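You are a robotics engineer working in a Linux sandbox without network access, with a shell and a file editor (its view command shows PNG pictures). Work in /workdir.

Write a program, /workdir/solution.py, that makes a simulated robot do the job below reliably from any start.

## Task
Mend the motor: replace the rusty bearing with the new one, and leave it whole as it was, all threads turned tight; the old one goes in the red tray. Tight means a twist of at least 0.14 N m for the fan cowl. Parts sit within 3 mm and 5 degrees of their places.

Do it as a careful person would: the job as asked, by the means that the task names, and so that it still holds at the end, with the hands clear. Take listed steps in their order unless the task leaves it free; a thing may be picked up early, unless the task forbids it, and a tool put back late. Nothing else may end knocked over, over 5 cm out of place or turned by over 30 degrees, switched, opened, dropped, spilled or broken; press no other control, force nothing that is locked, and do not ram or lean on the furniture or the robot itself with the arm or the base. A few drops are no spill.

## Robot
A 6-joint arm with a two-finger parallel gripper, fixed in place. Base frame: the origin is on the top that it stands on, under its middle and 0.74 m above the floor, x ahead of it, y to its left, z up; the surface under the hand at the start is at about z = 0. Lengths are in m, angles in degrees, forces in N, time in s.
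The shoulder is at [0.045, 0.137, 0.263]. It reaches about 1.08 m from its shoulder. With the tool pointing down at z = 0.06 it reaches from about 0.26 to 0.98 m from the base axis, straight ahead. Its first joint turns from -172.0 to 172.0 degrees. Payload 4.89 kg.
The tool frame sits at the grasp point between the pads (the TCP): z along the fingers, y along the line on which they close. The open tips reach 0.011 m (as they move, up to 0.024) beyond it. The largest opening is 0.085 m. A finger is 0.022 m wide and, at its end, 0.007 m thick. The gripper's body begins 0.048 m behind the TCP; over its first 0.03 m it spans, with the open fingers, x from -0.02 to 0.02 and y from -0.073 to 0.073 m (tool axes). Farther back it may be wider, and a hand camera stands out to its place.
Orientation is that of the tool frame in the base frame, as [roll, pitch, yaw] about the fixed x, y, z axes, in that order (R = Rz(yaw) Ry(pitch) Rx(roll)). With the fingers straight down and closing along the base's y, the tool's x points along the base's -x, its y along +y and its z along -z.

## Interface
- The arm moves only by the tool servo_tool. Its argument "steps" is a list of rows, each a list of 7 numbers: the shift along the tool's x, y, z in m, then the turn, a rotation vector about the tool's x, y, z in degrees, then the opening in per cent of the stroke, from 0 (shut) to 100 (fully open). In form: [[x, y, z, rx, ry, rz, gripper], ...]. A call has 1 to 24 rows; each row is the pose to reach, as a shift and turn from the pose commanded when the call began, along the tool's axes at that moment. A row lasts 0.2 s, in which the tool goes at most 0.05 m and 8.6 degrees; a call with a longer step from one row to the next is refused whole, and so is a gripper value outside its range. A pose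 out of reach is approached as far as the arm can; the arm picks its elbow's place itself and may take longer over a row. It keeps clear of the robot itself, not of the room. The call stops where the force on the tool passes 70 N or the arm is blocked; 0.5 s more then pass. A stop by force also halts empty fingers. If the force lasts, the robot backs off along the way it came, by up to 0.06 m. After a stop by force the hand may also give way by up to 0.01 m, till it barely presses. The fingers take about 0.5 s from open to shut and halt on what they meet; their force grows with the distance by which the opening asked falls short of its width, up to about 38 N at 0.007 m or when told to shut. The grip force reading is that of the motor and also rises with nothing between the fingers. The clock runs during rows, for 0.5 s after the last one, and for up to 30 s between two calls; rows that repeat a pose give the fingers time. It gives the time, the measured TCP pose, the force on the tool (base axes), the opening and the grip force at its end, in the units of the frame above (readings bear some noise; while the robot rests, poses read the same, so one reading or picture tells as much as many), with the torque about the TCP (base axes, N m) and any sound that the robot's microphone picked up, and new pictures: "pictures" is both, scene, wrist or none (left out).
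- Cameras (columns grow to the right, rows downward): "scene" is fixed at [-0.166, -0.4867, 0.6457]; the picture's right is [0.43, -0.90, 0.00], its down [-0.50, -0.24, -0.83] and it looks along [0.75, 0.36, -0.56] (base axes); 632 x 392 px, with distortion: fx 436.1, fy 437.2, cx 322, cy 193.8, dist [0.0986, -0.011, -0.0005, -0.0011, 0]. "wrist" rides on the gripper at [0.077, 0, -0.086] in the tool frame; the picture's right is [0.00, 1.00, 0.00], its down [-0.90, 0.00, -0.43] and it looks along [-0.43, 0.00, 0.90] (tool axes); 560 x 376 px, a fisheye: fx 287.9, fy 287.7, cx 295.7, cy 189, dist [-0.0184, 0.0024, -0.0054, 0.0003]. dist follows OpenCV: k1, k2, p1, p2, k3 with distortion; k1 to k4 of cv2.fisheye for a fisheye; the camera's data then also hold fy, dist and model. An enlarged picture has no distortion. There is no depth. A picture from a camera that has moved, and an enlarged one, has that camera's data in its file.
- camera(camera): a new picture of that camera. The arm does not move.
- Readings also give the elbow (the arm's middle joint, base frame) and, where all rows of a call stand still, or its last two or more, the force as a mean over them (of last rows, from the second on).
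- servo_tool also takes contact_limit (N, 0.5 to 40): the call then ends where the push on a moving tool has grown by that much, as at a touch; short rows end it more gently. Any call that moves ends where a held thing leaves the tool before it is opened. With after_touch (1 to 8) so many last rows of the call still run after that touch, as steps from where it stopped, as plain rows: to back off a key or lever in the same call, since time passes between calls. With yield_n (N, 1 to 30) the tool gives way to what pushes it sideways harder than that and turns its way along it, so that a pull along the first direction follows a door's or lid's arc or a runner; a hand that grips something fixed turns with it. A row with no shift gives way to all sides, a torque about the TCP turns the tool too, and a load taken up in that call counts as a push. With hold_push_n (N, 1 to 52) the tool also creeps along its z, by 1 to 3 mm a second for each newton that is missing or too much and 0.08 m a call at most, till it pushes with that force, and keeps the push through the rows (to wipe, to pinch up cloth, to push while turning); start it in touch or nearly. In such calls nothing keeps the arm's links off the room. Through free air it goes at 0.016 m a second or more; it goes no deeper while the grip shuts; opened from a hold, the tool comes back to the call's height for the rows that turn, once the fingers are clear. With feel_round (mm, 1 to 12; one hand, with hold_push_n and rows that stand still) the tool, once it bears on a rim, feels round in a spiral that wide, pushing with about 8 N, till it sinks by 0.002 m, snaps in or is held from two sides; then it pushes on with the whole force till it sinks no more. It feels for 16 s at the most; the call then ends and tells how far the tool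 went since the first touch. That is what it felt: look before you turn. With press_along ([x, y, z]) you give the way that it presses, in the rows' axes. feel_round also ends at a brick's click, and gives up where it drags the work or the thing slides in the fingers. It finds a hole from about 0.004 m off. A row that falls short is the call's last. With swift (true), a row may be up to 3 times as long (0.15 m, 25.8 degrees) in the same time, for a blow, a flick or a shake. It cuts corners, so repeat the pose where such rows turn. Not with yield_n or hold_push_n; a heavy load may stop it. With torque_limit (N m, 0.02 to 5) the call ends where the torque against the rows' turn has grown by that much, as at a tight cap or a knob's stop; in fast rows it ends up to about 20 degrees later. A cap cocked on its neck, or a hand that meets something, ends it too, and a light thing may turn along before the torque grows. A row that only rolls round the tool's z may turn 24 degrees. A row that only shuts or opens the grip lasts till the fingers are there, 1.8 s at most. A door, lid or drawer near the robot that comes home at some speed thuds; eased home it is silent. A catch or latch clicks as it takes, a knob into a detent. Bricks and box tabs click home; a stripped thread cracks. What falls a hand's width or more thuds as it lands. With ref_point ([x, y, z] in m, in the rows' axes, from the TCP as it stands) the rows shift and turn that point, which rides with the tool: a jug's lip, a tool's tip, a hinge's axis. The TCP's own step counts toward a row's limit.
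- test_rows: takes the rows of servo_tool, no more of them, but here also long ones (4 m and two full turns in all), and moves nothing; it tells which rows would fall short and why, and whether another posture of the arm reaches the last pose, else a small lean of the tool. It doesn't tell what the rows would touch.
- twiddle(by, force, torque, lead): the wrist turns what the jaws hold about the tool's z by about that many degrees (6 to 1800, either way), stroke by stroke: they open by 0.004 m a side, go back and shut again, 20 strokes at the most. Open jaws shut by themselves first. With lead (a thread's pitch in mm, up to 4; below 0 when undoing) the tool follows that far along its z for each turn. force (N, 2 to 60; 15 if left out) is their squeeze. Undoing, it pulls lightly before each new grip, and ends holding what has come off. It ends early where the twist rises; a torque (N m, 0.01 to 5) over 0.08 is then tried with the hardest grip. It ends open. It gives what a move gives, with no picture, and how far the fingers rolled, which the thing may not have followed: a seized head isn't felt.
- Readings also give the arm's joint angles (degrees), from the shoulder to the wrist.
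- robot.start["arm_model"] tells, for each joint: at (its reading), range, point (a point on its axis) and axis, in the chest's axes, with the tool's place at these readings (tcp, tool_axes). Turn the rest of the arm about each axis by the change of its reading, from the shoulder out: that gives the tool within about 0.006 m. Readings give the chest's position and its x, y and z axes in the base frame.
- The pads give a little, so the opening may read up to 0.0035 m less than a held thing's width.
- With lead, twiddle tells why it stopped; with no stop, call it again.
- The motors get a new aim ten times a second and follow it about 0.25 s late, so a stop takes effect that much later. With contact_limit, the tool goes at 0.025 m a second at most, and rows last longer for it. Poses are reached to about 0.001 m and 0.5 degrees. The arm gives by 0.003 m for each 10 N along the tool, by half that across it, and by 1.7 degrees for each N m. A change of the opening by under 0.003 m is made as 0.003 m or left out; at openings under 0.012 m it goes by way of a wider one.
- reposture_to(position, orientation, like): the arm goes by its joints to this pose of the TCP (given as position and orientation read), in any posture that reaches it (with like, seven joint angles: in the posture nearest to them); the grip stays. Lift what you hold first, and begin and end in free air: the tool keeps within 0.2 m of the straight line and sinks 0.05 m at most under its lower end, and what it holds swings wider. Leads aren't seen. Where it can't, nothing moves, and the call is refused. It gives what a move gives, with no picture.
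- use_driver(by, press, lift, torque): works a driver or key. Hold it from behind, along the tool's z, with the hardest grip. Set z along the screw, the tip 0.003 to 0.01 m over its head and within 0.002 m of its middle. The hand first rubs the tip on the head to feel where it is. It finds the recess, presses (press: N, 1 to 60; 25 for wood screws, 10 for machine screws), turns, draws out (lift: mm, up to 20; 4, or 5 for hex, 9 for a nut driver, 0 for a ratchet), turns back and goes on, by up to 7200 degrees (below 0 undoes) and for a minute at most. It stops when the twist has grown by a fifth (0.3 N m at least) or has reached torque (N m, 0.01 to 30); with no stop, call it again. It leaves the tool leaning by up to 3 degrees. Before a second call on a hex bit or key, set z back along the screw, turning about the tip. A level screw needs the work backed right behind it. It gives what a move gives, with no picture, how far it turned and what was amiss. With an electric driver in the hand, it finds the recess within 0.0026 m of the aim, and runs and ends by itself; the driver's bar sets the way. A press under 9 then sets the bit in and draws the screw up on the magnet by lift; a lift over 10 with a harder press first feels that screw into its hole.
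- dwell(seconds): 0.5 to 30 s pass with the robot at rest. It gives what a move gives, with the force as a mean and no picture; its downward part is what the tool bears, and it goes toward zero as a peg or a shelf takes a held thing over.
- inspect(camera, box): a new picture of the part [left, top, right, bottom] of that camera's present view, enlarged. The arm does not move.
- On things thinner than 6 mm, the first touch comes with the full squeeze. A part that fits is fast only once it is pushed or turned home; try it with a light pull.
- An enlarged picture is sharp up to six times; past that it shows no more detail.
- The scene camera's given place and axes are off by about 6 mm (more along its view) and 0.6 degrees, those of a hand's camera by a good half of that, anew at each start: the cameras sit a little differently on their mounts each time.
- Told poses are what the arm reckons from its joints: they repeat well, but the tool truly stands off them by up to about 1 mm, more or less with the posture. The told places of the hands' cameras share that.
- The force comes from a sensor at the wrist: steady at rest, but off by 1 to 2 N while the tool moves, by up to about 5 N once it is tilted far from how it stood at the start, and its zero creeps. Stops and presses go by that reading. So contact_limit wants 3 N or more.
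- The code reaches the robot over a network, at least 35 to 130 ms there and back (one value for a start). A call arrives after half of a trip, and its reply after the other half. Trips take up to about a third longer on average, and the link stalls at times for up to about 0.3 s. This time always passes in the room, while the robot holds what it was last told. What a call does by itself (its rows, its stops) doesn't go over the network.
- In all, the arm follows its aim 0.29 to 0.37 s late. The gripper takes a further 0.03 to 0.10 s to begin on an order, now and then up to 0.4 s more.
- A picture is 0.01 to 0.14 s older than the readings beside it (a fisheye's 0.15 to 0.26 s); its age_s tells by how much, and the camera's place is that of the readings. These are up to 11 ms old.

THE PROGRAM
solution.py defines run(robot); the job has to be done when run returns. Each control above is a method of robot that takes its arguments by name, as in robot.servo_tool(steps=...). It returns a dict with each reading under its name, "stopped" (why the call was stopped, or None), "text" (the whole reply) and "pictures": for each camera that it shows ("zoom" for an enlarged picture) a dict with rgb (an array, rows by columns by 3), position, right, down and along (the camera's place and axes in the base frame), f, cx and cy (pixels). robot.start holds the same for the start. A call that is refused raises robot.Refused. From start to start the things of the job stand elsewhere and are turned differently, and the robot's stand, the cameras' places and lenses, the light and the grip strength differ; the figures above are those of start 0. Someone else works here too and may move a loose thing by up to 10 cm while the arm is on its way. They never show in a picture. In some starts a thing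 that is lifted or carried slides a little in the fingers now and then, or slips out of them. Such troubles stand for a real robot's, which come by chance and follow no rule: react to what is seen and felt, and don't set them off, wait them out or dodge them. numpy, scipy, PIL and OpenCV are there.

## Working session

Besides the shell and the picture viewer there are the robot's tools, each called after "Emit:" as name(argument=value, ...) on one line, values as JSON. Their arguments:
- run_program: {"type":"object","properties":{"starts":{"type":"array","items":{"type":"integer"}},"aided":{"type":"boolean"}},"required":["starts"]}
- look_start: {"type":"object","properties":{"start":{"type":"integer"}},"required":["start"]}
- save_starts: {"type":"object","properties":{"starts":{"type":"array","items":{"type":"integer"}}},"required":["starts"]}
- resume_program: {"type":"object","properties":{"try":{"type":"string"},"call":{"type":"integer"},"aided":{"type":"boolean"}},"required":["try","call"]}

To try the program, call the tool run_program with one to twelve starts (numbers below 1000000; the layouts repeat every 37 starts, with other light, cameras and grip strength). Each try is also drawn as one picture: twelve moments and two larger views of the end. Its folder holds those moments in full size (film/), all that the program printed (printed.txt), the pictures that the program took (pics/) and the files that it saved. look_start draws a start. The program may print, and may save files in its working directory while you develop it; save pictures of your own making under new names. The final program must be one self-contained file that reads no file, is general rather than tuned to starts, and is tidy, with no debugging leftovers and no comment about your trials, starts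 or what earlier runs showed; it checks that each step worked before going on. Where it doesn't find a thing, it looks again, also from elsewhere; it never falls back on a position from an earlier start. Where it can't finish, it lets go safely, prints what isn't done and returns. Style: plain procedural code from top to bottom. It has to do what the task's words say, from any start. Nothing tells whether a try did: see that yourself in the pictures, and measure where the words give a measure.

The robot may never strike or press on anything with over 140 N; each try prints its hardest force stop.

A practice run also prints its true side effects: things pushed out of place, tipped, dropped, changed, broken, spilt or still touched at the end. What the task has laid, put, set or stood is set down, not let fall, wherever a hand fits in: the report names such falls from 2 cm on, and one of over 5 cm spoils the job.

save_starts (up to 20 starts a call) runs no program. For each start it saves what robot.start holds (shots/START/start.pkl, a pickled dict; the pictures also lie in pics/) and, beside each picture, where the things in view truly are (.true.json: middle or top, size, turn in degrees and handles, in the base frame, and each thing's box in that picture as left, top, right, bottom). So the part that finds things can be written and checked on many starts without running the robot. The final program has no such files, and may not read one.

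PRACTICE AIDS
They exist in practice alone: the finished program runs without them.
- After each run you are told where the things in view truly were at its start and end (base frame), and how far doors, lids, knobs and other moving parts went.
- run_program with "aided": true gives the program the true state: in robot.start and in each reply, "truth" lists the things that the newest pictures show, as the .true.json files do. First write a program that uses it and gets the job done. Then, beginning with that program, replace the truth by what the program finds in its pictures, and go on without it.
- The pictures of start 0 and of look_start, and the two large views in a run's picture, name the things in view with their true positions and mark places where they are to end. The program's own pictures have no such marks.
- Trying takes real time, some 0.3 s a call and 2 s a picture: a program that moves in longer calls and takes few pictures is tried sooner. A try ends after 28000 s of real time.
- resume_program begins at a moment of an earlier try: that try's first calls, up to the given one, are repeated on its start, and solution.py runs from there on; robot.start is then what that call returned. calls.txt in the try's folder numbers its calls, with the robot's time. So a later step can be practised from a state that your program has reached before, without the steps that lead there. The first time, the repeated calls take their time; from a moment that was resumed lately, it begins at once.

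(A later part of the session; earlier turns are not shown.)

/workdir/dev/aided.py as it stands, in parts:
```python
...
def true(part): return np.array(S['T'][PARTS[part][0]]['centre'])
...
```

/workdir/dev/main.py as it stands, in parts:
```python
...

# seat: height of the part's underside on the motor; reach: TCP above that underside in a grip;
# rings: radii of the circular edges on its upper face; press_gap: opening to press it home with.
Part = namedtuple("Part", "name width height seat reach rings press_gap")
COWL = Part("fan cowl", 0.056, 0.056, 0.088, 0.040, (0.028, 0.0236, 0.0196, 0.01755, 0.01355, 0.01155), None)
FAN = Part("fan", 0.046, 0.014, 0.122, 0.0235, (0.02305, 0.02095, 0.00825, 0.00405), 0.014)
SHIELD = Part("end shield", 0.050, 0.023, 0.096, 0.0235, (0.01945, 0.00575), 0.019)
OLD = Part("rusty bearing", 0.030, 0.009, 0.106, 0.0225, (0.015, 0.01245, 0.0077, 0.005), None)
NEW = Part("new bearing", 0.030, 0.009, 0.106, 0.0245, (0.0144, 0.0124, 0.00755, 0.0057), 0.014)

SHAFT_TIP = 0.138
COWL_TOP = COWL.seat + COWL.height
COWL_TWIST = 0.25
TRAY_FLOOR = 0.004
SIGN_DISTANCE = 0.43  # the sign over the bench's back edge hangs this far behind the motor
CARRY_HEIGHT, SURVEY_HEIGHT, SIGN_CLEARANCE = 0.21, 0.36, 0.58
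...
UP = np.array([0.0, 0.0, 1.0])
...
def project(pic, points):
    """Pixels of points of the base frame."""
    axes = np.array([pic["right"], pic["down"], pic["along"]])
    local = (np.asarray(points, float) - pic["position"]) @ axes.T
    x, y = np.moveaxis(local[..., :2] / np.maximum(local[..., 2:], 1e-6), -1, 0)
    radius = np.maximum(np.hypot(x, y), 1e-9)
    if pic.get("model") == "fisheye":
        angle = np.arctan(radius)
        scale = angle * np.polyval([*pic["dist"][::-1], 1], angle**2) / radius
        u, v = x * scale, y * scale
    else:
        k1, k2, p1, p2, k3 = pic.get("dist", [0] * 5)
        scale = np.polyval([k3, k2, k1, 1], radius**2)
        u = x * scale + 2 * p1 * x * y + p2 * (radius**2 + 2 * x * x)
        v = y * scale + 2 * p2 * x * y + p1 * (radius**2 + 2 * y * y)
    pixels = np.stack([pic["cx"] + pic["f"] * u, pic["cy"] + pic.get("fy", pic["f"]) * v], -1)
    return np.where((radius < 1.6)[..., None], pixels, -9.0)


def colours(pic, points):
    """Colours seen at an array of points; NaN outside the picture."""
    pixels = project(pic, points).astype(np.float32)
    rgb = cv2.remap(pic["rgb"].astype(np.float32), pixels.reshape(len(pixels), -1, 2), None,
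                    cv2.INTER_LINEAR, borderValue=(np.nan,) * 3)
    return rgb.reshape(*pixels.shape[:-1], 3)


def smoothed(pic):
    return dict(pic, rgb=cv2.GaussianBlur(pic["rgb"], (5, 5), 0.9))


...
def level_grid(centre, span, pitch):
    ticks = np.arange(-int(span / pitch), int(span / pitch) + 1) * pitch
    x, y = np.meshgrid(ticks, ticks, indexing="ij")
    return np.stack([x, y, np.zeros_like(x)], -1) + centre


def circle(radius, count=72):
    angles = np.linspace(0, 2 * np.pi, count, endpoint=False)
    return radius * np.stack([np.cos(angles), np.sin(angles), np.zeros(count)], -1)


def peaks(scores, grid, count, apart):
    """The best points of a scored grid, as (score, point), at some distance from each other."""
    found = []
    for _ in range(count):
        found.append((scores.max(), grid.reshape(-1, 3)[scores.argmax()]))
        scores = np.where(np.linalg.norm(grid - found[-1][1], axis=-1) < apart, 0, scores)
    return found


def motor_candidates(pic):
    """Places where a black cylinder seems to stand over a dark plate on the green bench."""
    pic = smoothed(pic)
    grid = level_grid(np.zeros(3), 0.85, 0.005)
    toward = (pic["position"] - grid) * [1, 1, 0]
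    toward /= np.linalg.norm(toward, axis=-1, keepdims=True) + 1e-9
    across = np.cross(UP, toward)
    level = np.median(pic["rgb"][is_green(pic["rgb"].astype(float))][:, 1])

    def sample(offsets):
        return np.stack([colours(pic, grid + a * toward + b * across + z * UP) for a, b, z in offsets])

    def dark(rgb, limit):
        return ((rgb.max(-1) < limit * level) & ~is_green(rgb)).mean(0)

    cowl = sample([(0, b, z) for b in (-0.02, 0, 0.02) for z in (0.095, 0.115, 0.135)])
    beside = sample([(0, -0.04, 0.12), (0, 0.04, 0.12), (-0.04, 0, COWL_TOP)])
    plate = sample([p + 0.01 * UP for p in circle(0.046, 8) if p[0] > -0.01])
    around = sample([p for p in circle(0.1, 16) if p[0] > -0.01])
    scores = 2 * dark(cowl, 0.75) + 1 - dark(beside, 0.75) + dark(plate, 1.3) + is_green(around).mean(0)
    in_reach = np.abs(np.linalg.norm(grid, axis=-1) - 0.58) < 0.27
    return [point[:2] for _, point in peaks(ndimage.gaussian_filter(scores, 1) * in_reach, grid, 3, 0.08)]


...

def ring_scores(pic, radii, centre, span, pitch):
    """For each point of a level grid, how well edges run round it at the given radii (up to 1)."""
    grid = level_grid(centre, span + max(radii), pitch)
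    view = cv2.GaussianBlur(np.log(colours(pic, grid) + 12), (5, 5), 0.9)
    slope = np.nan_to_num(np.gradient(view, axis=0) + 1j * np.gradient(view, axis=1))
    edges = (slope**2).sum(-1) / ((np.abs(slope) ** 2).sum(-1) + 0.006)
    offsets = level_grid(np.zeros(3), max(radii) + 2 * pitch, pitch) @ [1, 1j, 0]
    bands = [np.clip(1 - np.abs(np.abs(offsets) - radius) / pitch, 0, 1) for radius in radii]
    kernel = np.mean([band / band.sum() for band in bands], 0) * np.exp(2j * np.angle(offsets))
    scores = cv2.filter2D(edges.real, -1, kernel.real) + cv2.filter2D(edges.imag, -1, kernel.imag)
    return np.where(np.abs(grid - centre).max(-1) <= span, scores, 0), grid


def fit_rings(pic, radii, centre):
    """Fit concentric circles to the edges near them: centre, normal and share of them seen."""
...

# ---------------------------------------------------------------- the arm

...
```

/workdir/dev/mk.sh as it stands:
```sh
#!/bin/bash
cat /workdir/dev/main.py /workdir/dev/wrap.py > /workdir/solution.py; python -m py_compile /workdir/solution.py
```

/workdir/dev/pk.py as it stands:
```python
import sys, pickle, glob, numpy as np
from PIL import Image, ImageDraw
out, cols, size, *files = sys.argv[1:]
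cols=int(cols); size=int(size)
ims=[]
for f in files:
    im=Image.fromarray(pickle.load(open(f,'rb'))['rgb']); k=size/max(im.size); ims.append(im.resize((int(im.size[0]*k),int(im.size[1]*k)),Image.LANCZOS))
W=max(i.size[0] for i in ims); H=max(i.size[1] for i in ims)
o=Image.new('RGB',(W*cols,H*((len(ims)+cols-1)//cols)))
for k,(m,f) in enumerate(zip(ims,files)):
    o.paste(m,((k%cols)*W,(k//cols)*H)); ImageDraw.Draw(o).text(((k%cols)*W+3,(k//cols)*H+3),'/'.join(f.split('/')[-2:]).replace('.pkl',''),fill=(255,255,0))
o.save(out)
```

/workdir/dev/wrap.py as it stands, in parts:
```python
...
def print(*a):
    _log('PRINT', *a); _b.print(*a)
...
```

View /workdir/runs/017_start76/film.png

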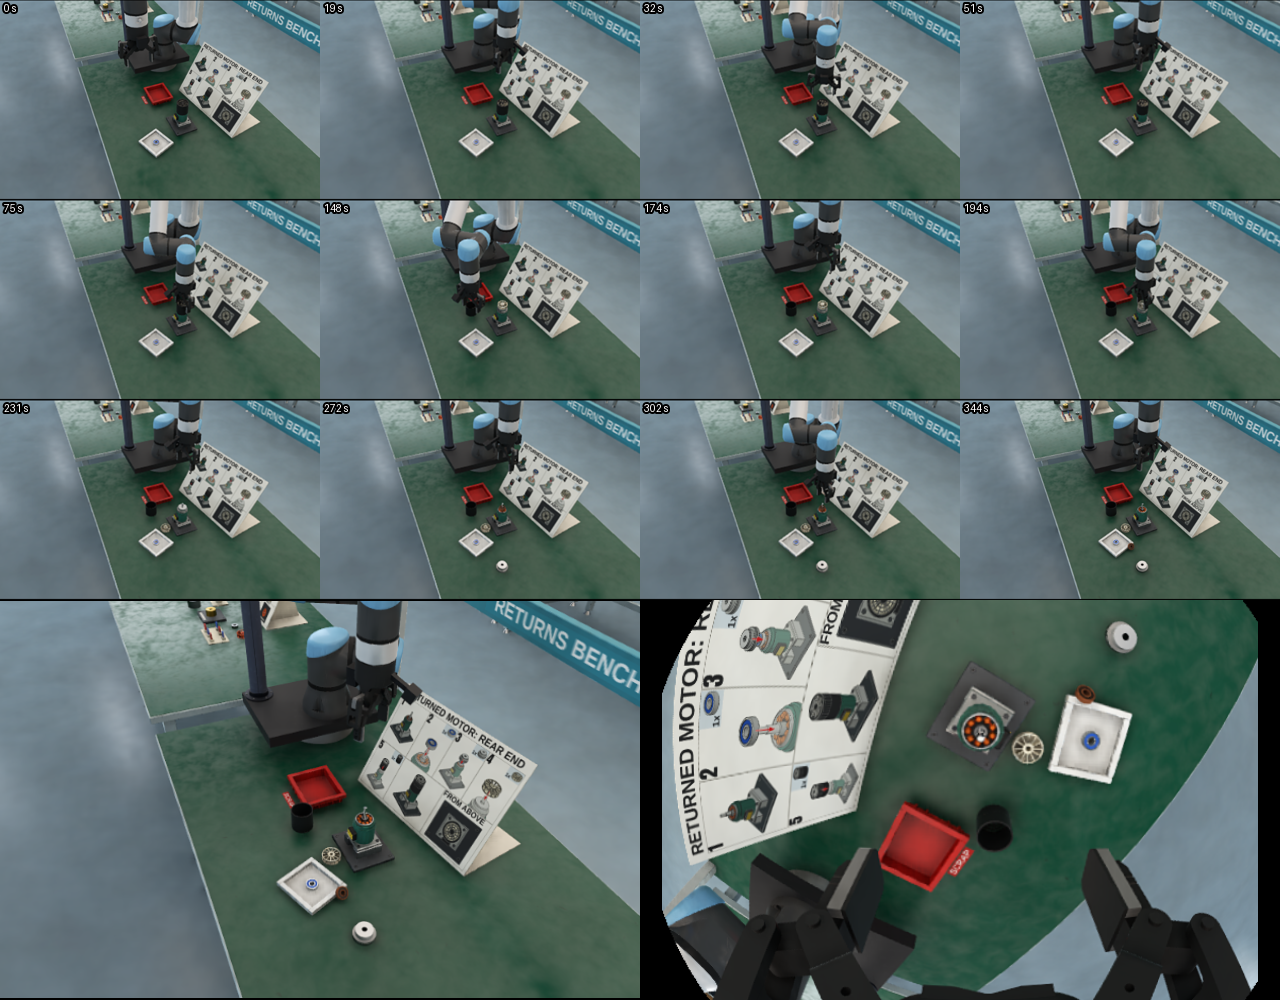

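```bash
cd /workdir; R=runs/017_start; python dev/pk.py /tmp/a.png 5 300 ${R}77/{049,051,053,056,058}.pkl ${R}82/{049,051,053,056,058}.pkl ${R}83/{050,054}.pkl ${R}83/{090,096}.pkl ${R}74/077.pkl ${R}77/{089,093}.pkl ${R}86/080.pkl ${R}83/135.pkl runs/016_start45/064.pkl
```

```text
Traceback (most recent call last):
  File "/workdir/dev/pk.py", line 7, in <module>
    im=Image.fromarray(pickle.load(open(f,'rb'))['rgb']); k=size/max(im.size); ims.append(im.resize((int(im.size[0]*k),int(im.size[1]*k)),Image.LANCZOS))
                                   ~~~~^^^^^^^^
FileNotFoundError: [Errno 2] No such file or directory: 'runs/016_start45/064.pkl'
```

View /tmp/a.png

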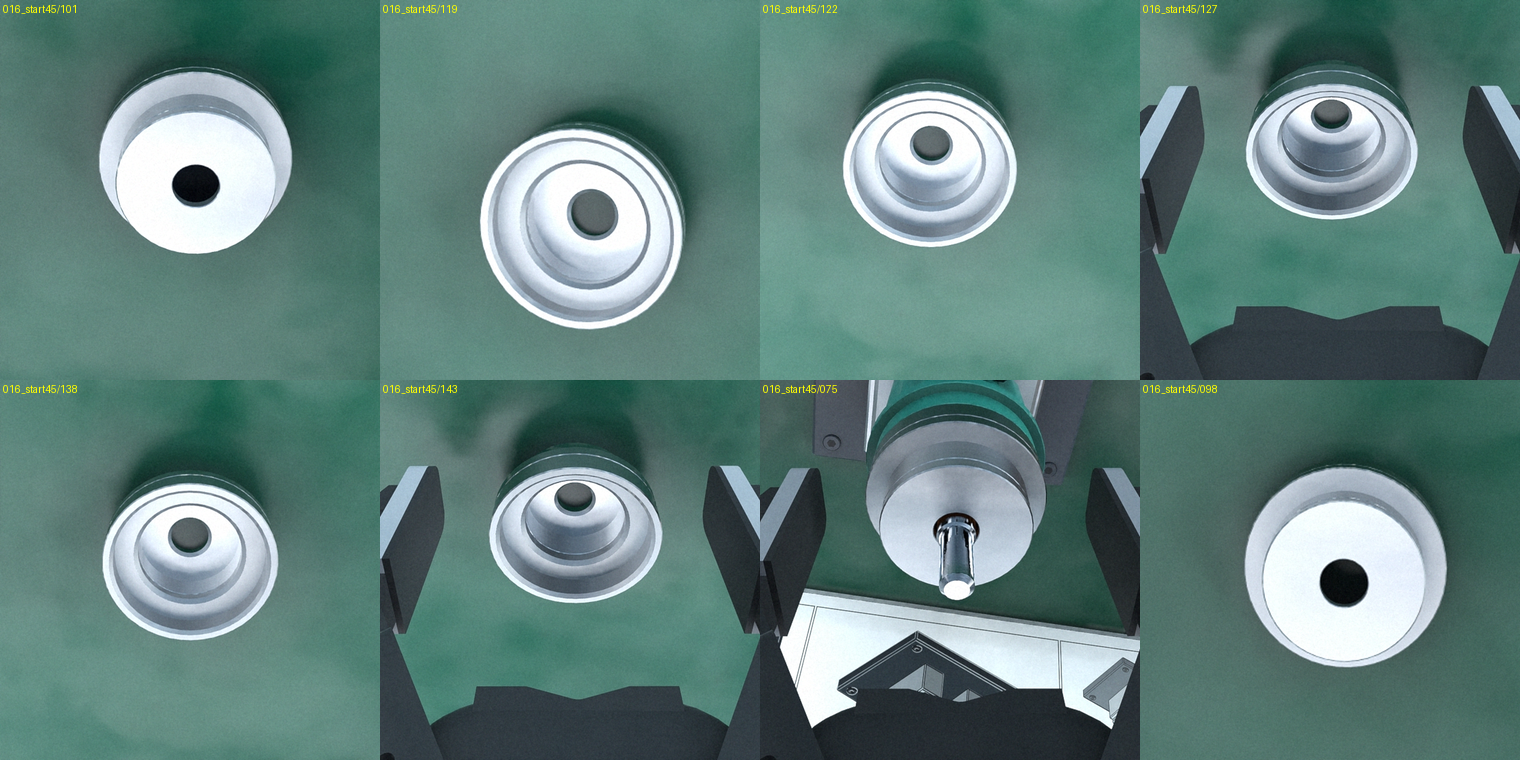

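```bash
cd /workdir; R=runs/017_start; F=$(grep -B1 "face fan \[" runs/016_start42/log.txt | grep "park>look_at" | awk '{printf "runs/016_start42/%03d.pkl",$1}'); python dev/pk.py /tmp/a.png 5 300 ${R}77/{049,051,053,056,058}.pkl ${R}82/{049,051,053,056,058}.pkl ${R}83/{050,054}.pkl ${R}83/{090,096}.pkl ${R}74/077.pkl ${R}77/{089,093}.pkl ${R}86/080.pkl ${R}83/135.pkl $F
```

```text
(no output)
```

View /tmp/a.png

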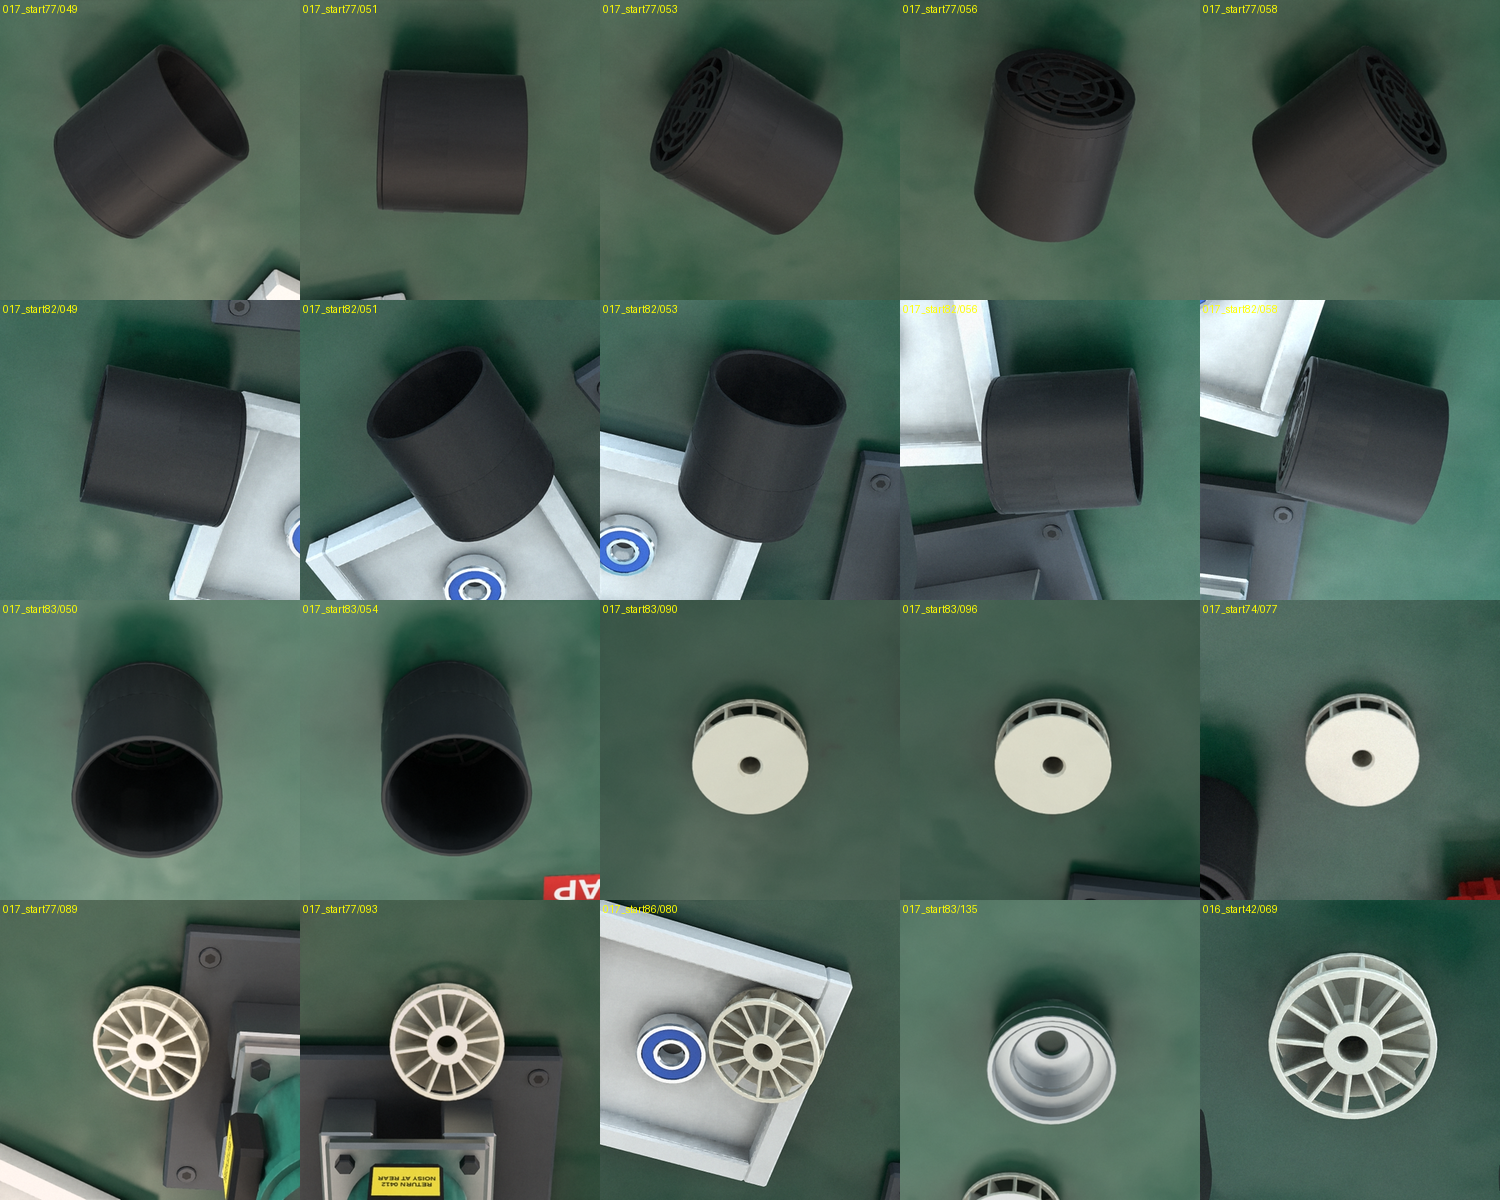

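```bash
cd /workdir; cat > dev/t6.py <<'E'
import sys,pickle,numpy as np,cv2
sys.path.insert(0,'/workdir/dev'); from main_v1 import *
def load(f):
    p=pickle.load(open(f,'rb')); p['position']=p['position']+Rotation.from_euler('xyz',p['ori'],degrees=True).apply(p['err']); return p
import matplotlib; matplotlib.use('Agg'); import matplotlib.pyplot as plt
fig,ax=plt.subplots(3,1,figsize=(14,9))
for a,(fs,c,R) in zip(ax,[(['017_start83/050','017_start83/054'],None,0.028),(['016_start45/122','016_start45/138'],[0.631,-0.402,0.023],0.025),(['017_start83/090','017_start83/096'],[0.682,-0.282,0.014],0.02305)]):
    for f in fs:
        p=load(f'runs/{f}.pkl')
        if c is None: c=[0.439-0,-0.37,0.056]
        sc,g=ring_scores(p,(R,R-0.0022) if R!=0.02305 else (R,0.00405),np.array(c),0.03,0.0005); s,cen=peaks(sc,g,1,0)[0]
        top,n,sh=fit_rings(p,(R,R-0.0022) if R!=0.02305 else (R,0.00405),cen)
        rr=np.arange(0.001,0.032,0.00005)
        prof=np.log(colours(p,top+circle(1.0,180)[:,None]*rr[None,:,None])+12)
        con=np.linalg.norm(prof[:,4:]-prof[:,:-4],axis=-1)
        m=np.median(con,0); a.plot(rr[2:-2]*1000,m)
        from scipy.signal import find_peaks
        print(f,round(s,2),top.round(4),n.round(2),round(sh,2),[(round(rr[i+2]*1000,2),round(float(m[i]),2)) for i in find_peaks(m,prominence=0.03)[0]])
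plt.savefig('/tmp/a.png')
E
python dev/t6.py; grep -E "wrist_picture|DROP" runs/017_start77/log.txt | cut -c1-150;  grep -E "survey>wrist_picture|run>wrist|^[0-9]+ wrist_picture" runs/017_start76/log.txt | awk '{printf "%s ",$1}'
```

```text
16 wrist_picture camera
18 wrist_picture camera
20 wrist_picture camera
41 wrist_picture camera
43 wrist_picture camera
45 wrist_picture camera
PRINT DROP fan cowl v 0.2 d 0.16 tilt0 0 -> (np.float64(-0.072), np.float64(0.21), 0.028, 90)
82 wrist_picture camera
84 wrist_picture camera
86 wrist_picture camera
PRINT DROP fan v 0.2 d 0.015 tilt0 0 -> (np.float64(-0.023), np.float64(0.064), 0.014, 18)
124 wrist_picture camera
126 wrist_picture camera
128 wrist_picture camera
PRINT DROP end shield v 0.2 d 0.03 tilt0 0 -> (np.float64(0.225), np.float64(0.049), 0.012, 180)
167 wrist_picture camera
169 wrist_picture camera
171 wrist_picture camera
PRINT DROP rusty bearing v 0.05 d 0.16 tilt0 0 -> (np.float64(0.135), np.float64(0.111), 0.019, 0)
17 19 21 41 43 45 69 71 73 96 98 100 125 127 129 Traceback (most recent call last):
  File "/workdir/dev/t6.py", line 5, in <module>
    import matplotlib; matplotlib.use('Agg'); import matplotlib.pyplot as plt
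    ^^^^^^^^^^^^^^^^^
ModuleNotFoundError: No module named 'matplotlib'
```

```bash
cd /workdir; sed -i '/matplotlib/d; /plt\./d; s/for a,(fs,c,R) in zip(ax,\[\(.*\)\]):/for (fs,c,R) in [\1]:/; s/; a.plot(.*$//' dev/t6.py; python dev/t6.py
cat > dev/t7.py <<'E'
import sys,pickle,re,numpy as np,cv2
sys.path.insert(0,'/workdir/dev'); from main_v1 import *
from PIL import Image
def load(f):
    p=pickle.load(open(f,'rb')); p['position']=p['position']+Rotation.from_euler('xyz',p['ori'],degrees=True).apply(p['err']); return p
rows=[]
for s in (76,77,86):
    d=f'runs/017_start{s}'; L=open(d+'/log.txt').read()
    ns=[int(x) for x in re.findall(r'^(\d+) wrist_picture',L,re.M)]
    motor=np.array(eval(','.join(re.search(r'motor \[(.*?)\]',L)[1].split())))
    grid=level_grid([*motor,0.015],0.45,0.003); row=[]; tot=[]
    for a,b in zip(ns[:3],ns[-3:]):
        A=np.log(colours(smoothed(load(f'{d}/{a:03d}.pkl')),grid)+12); B=colours(smoothed(load(f'{d}/{b:03d}.pkl')),grid)
        diff=np.nan_to_num(np.linalg.norm(A-np.log(B+12),axis=-1)); tot.append(diff)
        print(s,np.percentile(diff[diff>0],[50,90,97]).round(3))
        row.append(np.repeat(np.clip(diff*400,0,255)[...,None],3,-1))
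    row.append(np.nan_to_num(B)); row.append(np.repeat(np.clip(ndimage.gaussian_filter((np.max(tot,0)>0.2)*1.0,3)*255,0,255)[...,None],3,-1))
    rows.append(np.hstack(row))
Image.fromarray(np.vstack(rows).astype(np.uint8)).save('/tmp/a.png')
E
python dev/t7.py
```

```text
017_start83/050 0.88 [ 0.4394 -0.3713  0.0555] [-0.01  0.    1.  ] 0.65 [(np.float64(25.15), 0.16), (np.float64(26.45), 0.32), (np.float64(28.1), 0.3)]
017_start83/054 0.88 [ 0.4387 -0.3683  0.0528] [-0.01  0.01  1.  ] 0.76 [(np.float64(25.65), 0.48), (np.float64(27.85), 0.14), (np.float64(28.65), 0.11)]
016_start45/122 0.85 [ 0.6317 -0.4018  0.0234] [-0. -0.  1.] 0.9 [(np.float64(21.7), 0.06), (np.float64(22.9), 0.25), (np.float64(24.95), 0.6)]
016_start45/138 0.87 [ 0.6318 -0.402   0.0236] [-0.  0.  1.] 0.88 [(np.float64(22.0), 0.08), (np.float64(22.9), 0.32), (np.float64(24.95), 0.62)]
017_start83/090 0.96 [ 0.6813 -0.283   0.0148] [-0.04 -0.    1.  ] 0.97 [(np.float64(3.15), 0.1), (np.float64(3.95), 0.72), (np.float64(23.5), 0.43)]
017_start83/096 0.96 [ 0.6818 -0.2834  0.0153] [ 0.01 -0.03  1.  ] 0.95 [(np.float64(3.95), 0.73), (np.float64(23.5), 0.49)]
76 [0.088 0.158 0.555]
76 [0.08  0.13  0.259]
76 [0.051 0.139 0.53 ]
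77 [0.157 1.413 2.308]
77 [0.037 0.908 1.651]
77 [0.118 1.049 1.992]
86 [0.145 0.222 0.425]
86 [0.091 0.155 0.328]
86 [0.326 0.396 0.575]
```

View /tmp/a.png

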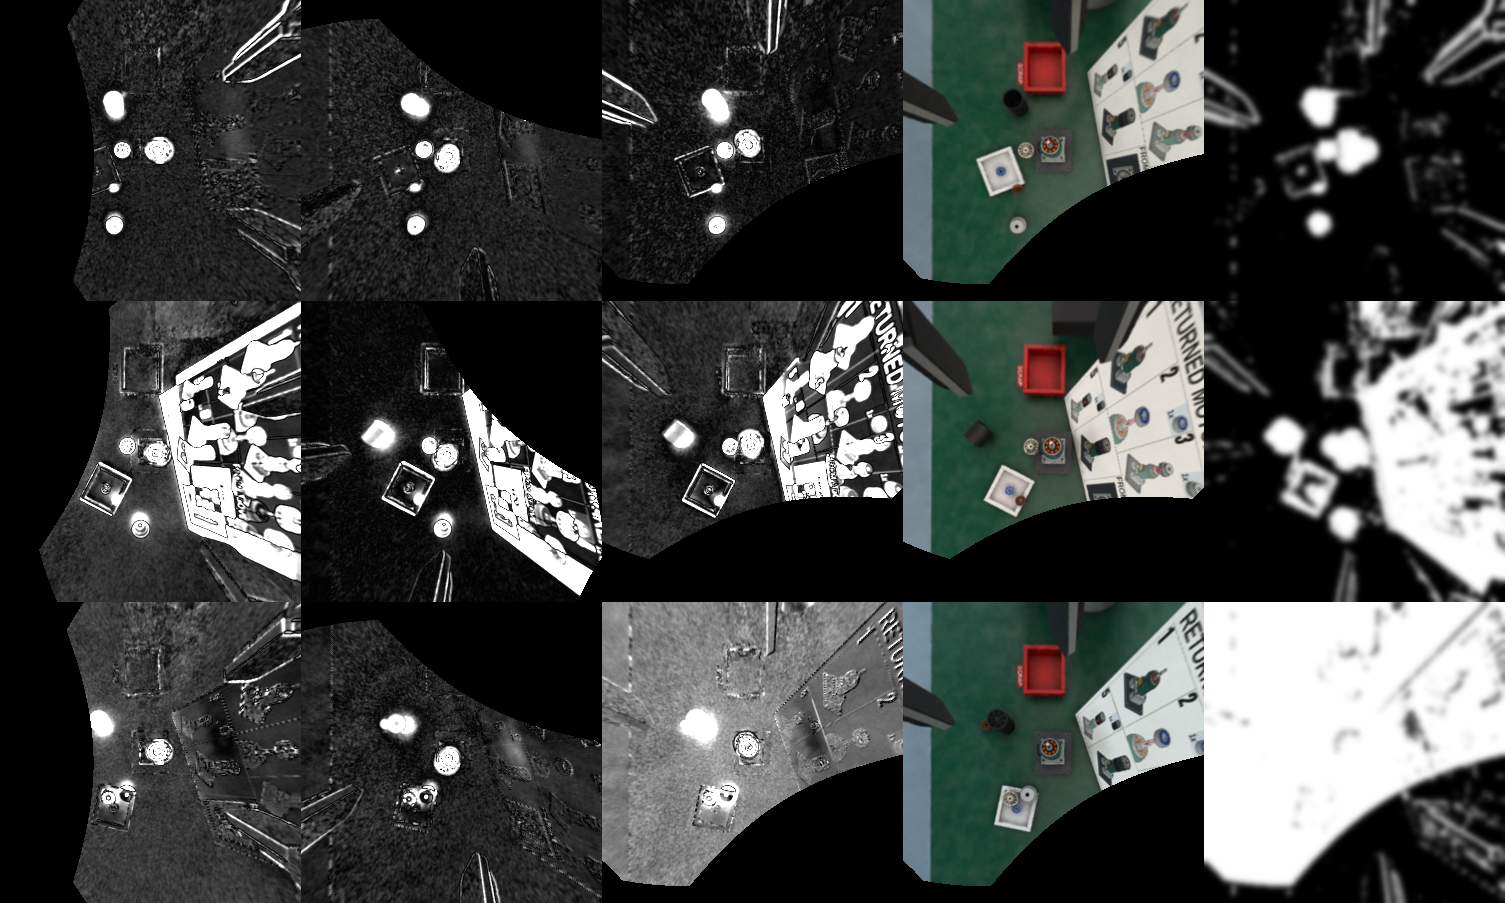

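```bash
cd /workdir; python - <<'E'
s=open('dev/main.py').read()
a=s.index('# seat: height'); b=s.index('SHAFT_TIP = 0.138')
s=s[:a]+'''# seat: height of the part's underside on the motor; reach: TCP above that underside in a grip;
# press_gap: opening to press it home with; rings, under: radii of the edges on its two faces.
Part = namedtuple("Part", "name width height seat reach press_gap rings under")
COWL = Part("fan cowl", 0.056, 0.056, 0.088, 0.040, None,
            (0.028, 0.0236, 0.0196, 0.01755, 0.01355, 0.01155), (0.028, 0.0259))
FAN = Part("fan", 0.046, 0.014, 0.122, 0.0235, 0.014, (0.02305, 0.02095, 0.00825, 0.00405), (0.0233, 0.004))
SHIELD = Part("end shield", 0.050, 0.023, 0.096, 0.0235, 0.019, (0.01945, 0.00575), (0.025, 0.0229))
OLD = Part("rusty bearing", 0.030, 0.009, 0.106, 0.0225, None, *[(0.015, 0.01245, 0.0077, 0.005)] * 2)
NEW = Part("new bearing", 0.030, 0.009, 0.106, 0.0245, 0.014, *[(0.0144, 0.0124, 0.00755, 0.0057)] * 2)

# top: middle of a part's upper face; normal: the way in which that face looks.
Pose = namedtuple("Pose", "top normal")

'''+s[b:]
a=s.index('def ring_scores'); b=s.index('# ---------------------------------------------------------------- the arm')
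s=s[:a]+'''def ring_scores(pic, radii, centre, normal, span, pitch):
    """For each point of a grid on a plane, how well edges run round it at the radii (up to 1)."""
    flat = level_grid(np.zeros(3), span + max(radii), pitch)
    grid = centre + flat @ tipping(UP, normal).as_matrix().T
    view = cv2.GaussianBlur(np.log(colours(pic, grid) + 12), (5, 5), 0.9)
    slope = np.nan_to_num(np.gradient(view, axis=0) + 1j * np.gradient(view, axis=1))
    edges = (slope**2).sum(-1) / ((np.abs(slope) ** 2).sum(-1) + 0.006)
    offsets = level_grid(np.zeros(3), max(radii) + 2 * pitch, pitch) @ [1, 1j, 0]
    bands = [np.clip(1 - np.abs(np.abs(offsets) - radius) / pitch, 0, 1) for radius in radii]
    kernel = np.mean([band / band.sum() for band in bands], 0) * np.exp(2j * np.angle(offsets))
    scores = cv2.filter2D(edges.real, -1, kernel.real) + cv2.filter2D(edges.imag, -1, kernel.imag)
    return np.where(np.abs(flat).max(-1) <= span, scores, 0), grid


def best_rings(pic, radii, centre, normal, span, rises, pitch):
    """Score and middle of the best rings on several parallel planes."""
    trials = [best(*ring_scores(pic, radii, centre + rise * normal, normal, span, pitch)) for rise in rises]
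    return max(trials, key=lambda trial: trial[0])


def fit_rings(pic, radii, centre, normal):
    """Fit concentric circles to the edges near them: centre, normal and share of them seen."""
    spokes = np.tile(circle(1.0), (len(radii), 1))
    sizes = np.repeat(radii, len(spokes) // len(radii))
    first, plane = np.array([*centre, 0, 0]), tipping(UP, normal)

    def lean(values):
        return plane * Rotation.from_rotvec([*values[3:], 0])

    def misfit(values, rays, wanted):
        axis = lean(values).apply(UP)
        hits = pic["position"] + rays * ((values[:3] - pic["position"]) @ axis / (rays @ axis))[:, None]
        prior = (values - first) * [0.02, 0.02, 0.02, 0.002, 0.002]
        return np.r_[np.linalg.norm(hits - values[:3], axis=1) - wanted, prior]

    values = first
    for window in (0.0014, 0.001, 0.0007):
        lengths = sizes[:, None] + np.arange(-window, window, 0.00005)
        lines = values[:3] + lean(values).apply(spokes)[:, None] * lengths[..., None]
        profile = cv2.GaussianBlur(np.log(colours(pic, lines) + 12), (9, 1), 2)
        contrast = np.nan_to_num(np.linalg.norm(profile[:, 8:] - profile[:, :-8], axis=-1))
        edge = contrast.argmax(1)
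        sharp = (contrast.max(1) > 0.06) & (edge > 0) & (edge < contrast.shape[1] - 1)
        rays = lines[np.arange(len(lines)), edge + 4][sharp] - pic["position"]
        fit = least_squares(misfit, values, args=(rays, sizes[sharp]), loss="cauchy", f_scale=0.00015,
                            x_scale=[0.001] * 3 + [0.03] * 2)
        values = fit.x
    return values[:3], lean(values).apply(UP), (np.abs(fit.fun[:-5]) < 0.0003).sum() / len(sizes)


def colour_fits(pic, part, centre, normal):
    """Tell apart the parts whose rings are alike."""
    band = centre + tipping(UP, normal).apply(circle(0.01))
    red, green, blue = np.median(np.nan_to_num(colours(pic, band)), 0)
    if part is SHIELD:
        return green > 70 and blue < 1.5 * red and green < 1.3 * red
    if part in (OLD, NEW):
        return (blue > 1.35 * max(red, green)) == (part is NEW)
    return True


def pose_in(pic, part, guess, span, rises):
    """A part's pose near a guessed one, from the face turned to the camera, and the share seen."""
    side = np.sign(guess.normal @ (pic["position"] - guess.top))
    radii, depth = (part.rings, 0) if side > 0 else (part.under, part.height)
    score, centre = best_rings(pic, radii, guess.top - depth * guess.normal, side * guess.normal, span, rises, 0.0005)
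    centre, outward, share = fit_rings(pic, radii, centre, side * guess.normal)
    if score < 0.3 or not colour_fits(pic, part, centre, outward):
        share = 0
    return Pose(centre + depth * side * outward, side * outward), share


def likely_poses(pic, part, near):
    """The poses round a point, however tilted, that suit one picture best."""
    sight = (pic["position"] - near) / np.linalg.norm(pic["position"] - near)
    found = []
    for lean in np.radians([0, 10, 20, 30, 40, 90]):
        for outward in circle(np.sin(lean), int(1 + 42 * np.sin(lean))) + np.cos(lean) * UP:
            for radii in {part.rings, part.under} if outward @ sight > 0.25 else ():
                score, centre = best_rings(pic, radii, near, outward, 0.03, np.arange(-4, 5) * 0.009, 0.001)
                depth, side = (0, 1) if radii == part.rings else (part.height, -1)
                found.append((score, Pose(centre - depth * outward, side * outward)))
    found.sort(key=lambda trial: -trial[0])
    return [pose_in(pic, part, pose, 0.003, (0,))[0] for score, pose in found[:8] if score > 0.3]


def shares_seen(pics, part, pose):
    """How much of a part in a given pose each picture shows, the best first."""
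    fits = [pose_in(pic, part, pose, 0.006, (-0.003, 0, 0.003)) for pic in pics]
    return sorted((share * (angle(seen.normal, pose.normal) < 10) for seen, share in fits), reverse=True)


'''+s[b:]
a=s.index('def peaks('); b=s.index('def motor_candidates')
s=s[:a]+'''def angle(first, second):
    return np.degrees(np.arctan2(np.linalg.norm(np.cross(first, second)), first @ second))


def tipping(start, end):
    """The shortest rotation that takes one direction to another."""
    axis = np.cross(start, end)
    return Rotation.from_rotvec(angle(start, end) * axis / (np.linalg.norm(axis) + 1e-12), degrees=True)


def best(scores, grid):
    return scores.max(), grid.reshape(-1, 3)[scores.argmax()]


def peaks(scores, grid, count, apart, least=0):
    """The best points of a scored grid, at some distance from each other."""
    for _ in range(count):
        score, point = best(scores, grid)
        if score > least:
            yield point
        scores = np.where(np.linalg.norm(grid - point, axis=-1) < apart, 0, scores)


'''+s[b:]
open('dev/main.py','w').write(s)
E
cat > dev/t8.py <<'E'
import sys,pickle,re,time,numpy as np,cv2
sys.path.insert(0,'/workdir/dev'); from main import *
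from multiprocessing import Pool
cv2.setNumThreads(1); np.set_printoptions(suppress=True,precision=3)
def load(f):
    p=pickle.load(open(f,'rb')); p['position']=p['position']+Rotation.from_euler('xyz',p['ori'],degrees=True).apply(p['err']); return p
cases=[(77,COWL,[49,51,53,56,58],[0.399,-0.431]),(82,COWL,[49,51,53,56,58],[0.562,-0.285]),(83,COWL,[50,52,54,57,59],[0.439,-0.37]),(83,FAN,[90,93,96,98,101],[0.682,-0.282]),(74,FAN,[73,75,77,80,82],[0.413,-0.319]),
(77,FAN,[89,91,93,96,99],[0.434,-0.281]),(86,FAN,[75,78,80,83,86],[0.68,-0.235]),(77,SHIELD,[131,134,137,139,142],[0.679,-0.242]),(82,SHIELD,[116,118,121,124,126],[0.569,-0.36]),(83,SHIELD,[131,133,135,138,140],[0.676,-0.375])]
def job(a):
    (s,true,ns,xy),part=a
    pics=[load(f'runs/017_start{s}/{n:03d}.pkl') for n in ns]; out=[]; t=time.time()
    near=np.array([xy[0]+0.008,xy[1]-0.006,0.03])
    for k,pic in enumerate(pics):
        P=likely_poses(pic,part,near)
        if P:
            sh=[shares_seen(pics,part,p) for p in P]; i=np.argmax([sum(x[:3]) for x in sh])
            out.append(f'   view{k} rank{i} top {P[i].top} n {P[i].normal} shares {np.array(sh[i]).round(2)}' if part is true or sh[i][1]>0.35 else '')
    return f'{s} true {true.name} as {part.name} {time.time()-t:.0f}s\n'+''.join(o+'\n' for o in out if o)
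if __name__=='__main__':
    jobs=[(c,p) for c in cases for p in ([c[1]] if sys.argv[1]=='pos' else [q for q in (COWL,FAN,SHIELD,OLD,NEW) if q is not c[1]])]
    with Pool(8) as pool:
        for r in pool.imap(job,jobs):
            if sys.argv[1]=='pos' or r.count('\n')>1: print(r,end='')
E
nproc; grep "true fan cowl" runs/017_start82/log.txt | tail -3; grep "true motor fan" runs/017_start86/log.txt | tail -2; time OMP_NUM_THREADS=1 python dev/t8.py pos
```

```text
2
      true fan cowl [0.562, -0.286, 0.028] tilt 90
      true fan cowl [0.634, -0.298, 0.028] tilt 90
      true fan cowl [0.635, -0.292, 0.028] tilt 90
      true motor fan [0.68, -0.237, 0.017] tilt 16
      true motor fan [0.685, -0.24, 0.016] tilt 14
77 true fan cowl as fan cowl 253s
   view0 rank0 top [ 0.419 -0.452  0.024] n [ 0.699 -0.715  0.003] shares [0.84 0.52 0.51 0.5  0.  ]
   view1 rank0 top [ 0.378 -0.443  0.005] n [ 0.093  0.317 -0.944] shares [0 0 0 0 0]
   view2 rank1 top [ 0.419 -0.45   0.026] n [ 0.73  -0.684  0.004] shares [0.85 0.68 0.66 0.59 0.35]
   view3 rank0 top [ 0.382 -0.417  0.035] n [-0.746  0.665 -0.031] shares [0.61 0.47 0.42 0.   0.  ]
   view4 rank0 top [ 0.419 -0.45   0.026] n [ 0.731 -0.682  0.004] shares [0.85 0.68 0.65 0.54 0.38]
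82 true fan cowl as fan cowl 253s
   view0 rank0 top [ 0.555 -0.274  0.013] n [ 0.287  0.232 -0.929] shares [0.51 0.   0.   0.   0.  ]
   view1 rank1 top [ 0.572 -0.254  0.019] n [0.165 0.986 0.01 ] shares [0.6 0.6 0.  0.  0. ]
   view2 rank1 top [ 0.566 -0.252  0.018] n [0.153 0.988 0.012] shares [0.65 0.61 0.   0.   0.  ]
   view3 rank0 top [ 0.612 -0.301 -0.018] n [ 0.325 -0.084 -0.942] shares [0 0 0 0 0]
   view4 rank0 top [ 0.565 -0.285  0.008] n [-0.454  0.021 -0.891] shares [0 0 0 0 0]
83 true fan cowl as fan cowl 252s
   view0 rank0 top [ 0.443 -0.371 -0.006] n [ 0.003 -0.002 -1.   ] shares [0.85 0.85 0.8  0.71 0.67]
   view1 rank0 top [ 0.441 -0.368 -0.005] n [ 0.001 -0.002 -1.   ] shares [0.86 0.83 0.82 0.78 0.69]
   view2 rank0 top [ 0.439 -0.367 -0.005] n [ 0.003 -0.003 -1.   ] shares [0.85 0.85 0.79 0.72 0.7 ]
   view3 rank0 top [ 0.435 -0.369 -0.005] n [-0.002 -0.004 -1.   ] shares [0.87 0.78 0.7  0.7  0.69]
   view4 rank0 top [ 0.434 -0.372 -0.006] n [-0.004 -0.003 -1.   ] shares [0.88 0.85 0.85 0.85 0.79]
83 true fan as fan 224s
   view0 rank0 top [ 0.684 -0.283 -0.002] n [ 0.033  0.002 -0.999] shares [0.99 0.99 0.98 0.97 0.97]
   view1 rank6 top [ 0.683 -0.281 -0.002] n [ 0.02   0.026 -0.999] shares [0.99 0.99 0.98 0.97 0.97]
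   view2 rank6 top [ 0.681 -0.281 -0.002] n [-0.005  0.032 -0.999] shares [0.99 0.99 0.98 0.97 0.97]
   view3 rank4 top [ 0.681 -0.281 -0.002] n [-0.019  0.023 -1.   ] shares [0.99 0.99 0.98 0.97 0.97]
   view4 rank7 top [ 0.68  -0.283 -0.001] n [-0.033 -0.008 -0.999] shares [0.99 0.99 0.98 0.97 0.97]
74 true fan as fan 224s
   view0 rank1 top [ 0.414 -0.316 -0.001] n [ 0.036  0.012 -0.999] shares [0.98 0.96 0.96 0.95 0.94]
   view1 rank2 top [ 0.413 -0.316 -0.002] n [ 0.023  0.031 -0.999] shares [0.98 0.97 0.96 0.95 0.94]
   view2 rank1 top [ 0.411 -0.316 -0.001] n [-0.006  0.04  -0.999] shares [0.98 0.97 0.96 0.95 0.94]
   view3 rank0 top [ 0.409 -0.319 -0.001] n [-0.033  0.016 -0.999] shares [0.97 0.97 0.96 0.95 0.94]
   view4 rank0 top [ 0.41  -0.321 -0.001] n [-0.035 -0.005 -0.999] shares [0.97 0.97 0.95 0.94 0.94]
77 true fan as fan 228s
   view0 rank0 top [ 0.435 -0.278  0.003] n [-0.006  0.316 -0.949] shares [0.99 0.99 0.99 0.98 0.94]
   view1 rank1 top [ 0.434 -0.277  0.004] n [-0.011  0.303 -0.953] shares [0.99 0.99 0.98 0.98 0.94]
   view2 rank5 top [ 0.434 -0.279  0.005] n [ 0.001  0.293 -0.956] shares [0.99 0.99 0.99 0.98 0.94]
   view3 rank1 top [ 0.434 -0.278  0.003] n [ 0.007  0.312 -0.95 ] shares [0.99 0.99 0.98 0.97 0.94]
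   view4 rank4 top [ 0.434 -0.279  0.004] n [ 0.006  0.316 -0.949] shares [0.99 0.99 0.99 0.97 0.94]
86 true fan as fan 232s
   view0 rank0 top [ 0.679 -0.235  0.008] n [-0.337  0.132 -0.932] shares [0.94 0.9  0.85 0.84 0.59]
   view1 rank7 top [ 0.681 -0.237  0.024] n [ 0.285 -0.064  0.956] shares [0.89 0.88 0.87 0.87 0.86]
   view2 rank4 top [ 0.677 -0.235  0.01 ] n [-0.277  0.148 -0.949] shares [0.93 0.89 0.84 0.83 0.73]
   view3 rank4 top [ 0.675 -0.237  0.009] n [-0.292  0.057 -0.955] shares [0.94 0.92 0.88 0.86 0.84]
   view4 rank2 top [ 0.676 -0.238  0.009] n [-0.273  0.06  -0.96 ] shares [0.92 0.89 0.88 0.87 0.84]
77 true end shield as end shield 234s
   view0 rank0 top [ 0.679 -0.242 -0.001] n [ 0.002  0.    -1.   ] shares [1.   1.   1.   0.99 0.94]
   view1 rank0 top [ 0.679 -0.242 -0.001] n [-0.     0.001 -1.   ] shares [1.   1.   1.   1.   0.94]
   view2 rank1 top [ 0.679 -0.243  0.   ] n [-0.048  0.072 -0.996] shares [1.   1.   0.62 0.6  0.55]
   view3 rank0 top [ 0.679 -0.244 -0.001] n [-0.003 -0.005 -1.   ] shares [1.   1.   1.   1.   0.94]
   view4 rank1 top [ 0.682 -0.242  0.003] n [-0.099 -0.013 -0.995] shares [1.   0.76 0.64 0.63 0.55]
82 true end shield as end shield 71s
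   view0 rank0 top [ 0.566 -0.36   0.005] n [ 0.096  0.004 -0.995] shares [0.94 0.76 0.65 0.57 0.52]
   view1 rank0 top [ 0.569 -0.362  0.006] n [ 0.061 -0.005 -0.998] shares [0.97 0.95 0.94 0.76 0.53]
   view2 rank4 top [ 0.57  -0.37   0.011] n [-0.059 -0.09  -0.994] shares [0.77 0.74 0.64 0.56 0.53]
   view3 rank5 top [ 0.58  -0.364  0.012] n [ 0.097 -0.032 -0.995] shares [0.74 0.64 0.58 0.   0.  ]
   view4 rank0 top [ 0.569 -0.36   0.   ] n [-0.004 -0.008 -1.   ] shares [0.99 0.97 0.95 0.94 0.91]
83 true end shield as end shield 71s
   view0 rank2 top [ 0.67  -0.377  0.012] n [-0.027 -0.012  1.   ] shares [0.6  0.6  0.56 0.48 0.  ]
   view1 rank0 top [ 0.677 -0.375 -0.   ] n [ 0.01   0.006 -1.   ] shares [1.   1.   1.   0.99 0.95]
   view2 rank1 top [ 0.676 -0.375  0.   ] n [-0.001  0.007 -1.   ] shares [1.   1.   1.   0.99 0.95]
   view3 rank1 top [ 0.676 -0.377  0.004] n [-0.098 -0.027 -0.995] shares [0.76 0.74 0.65 0.62 0.56]
   view4 rank1 top [ 0.676 -0.376  0.002] n [-0.077 -0.062 -0.995] shares [0.81 0.76 0.74 0.64 0.6 ]
real	4m55.907s
user	9m43.385s
sys	0m0.416s
```

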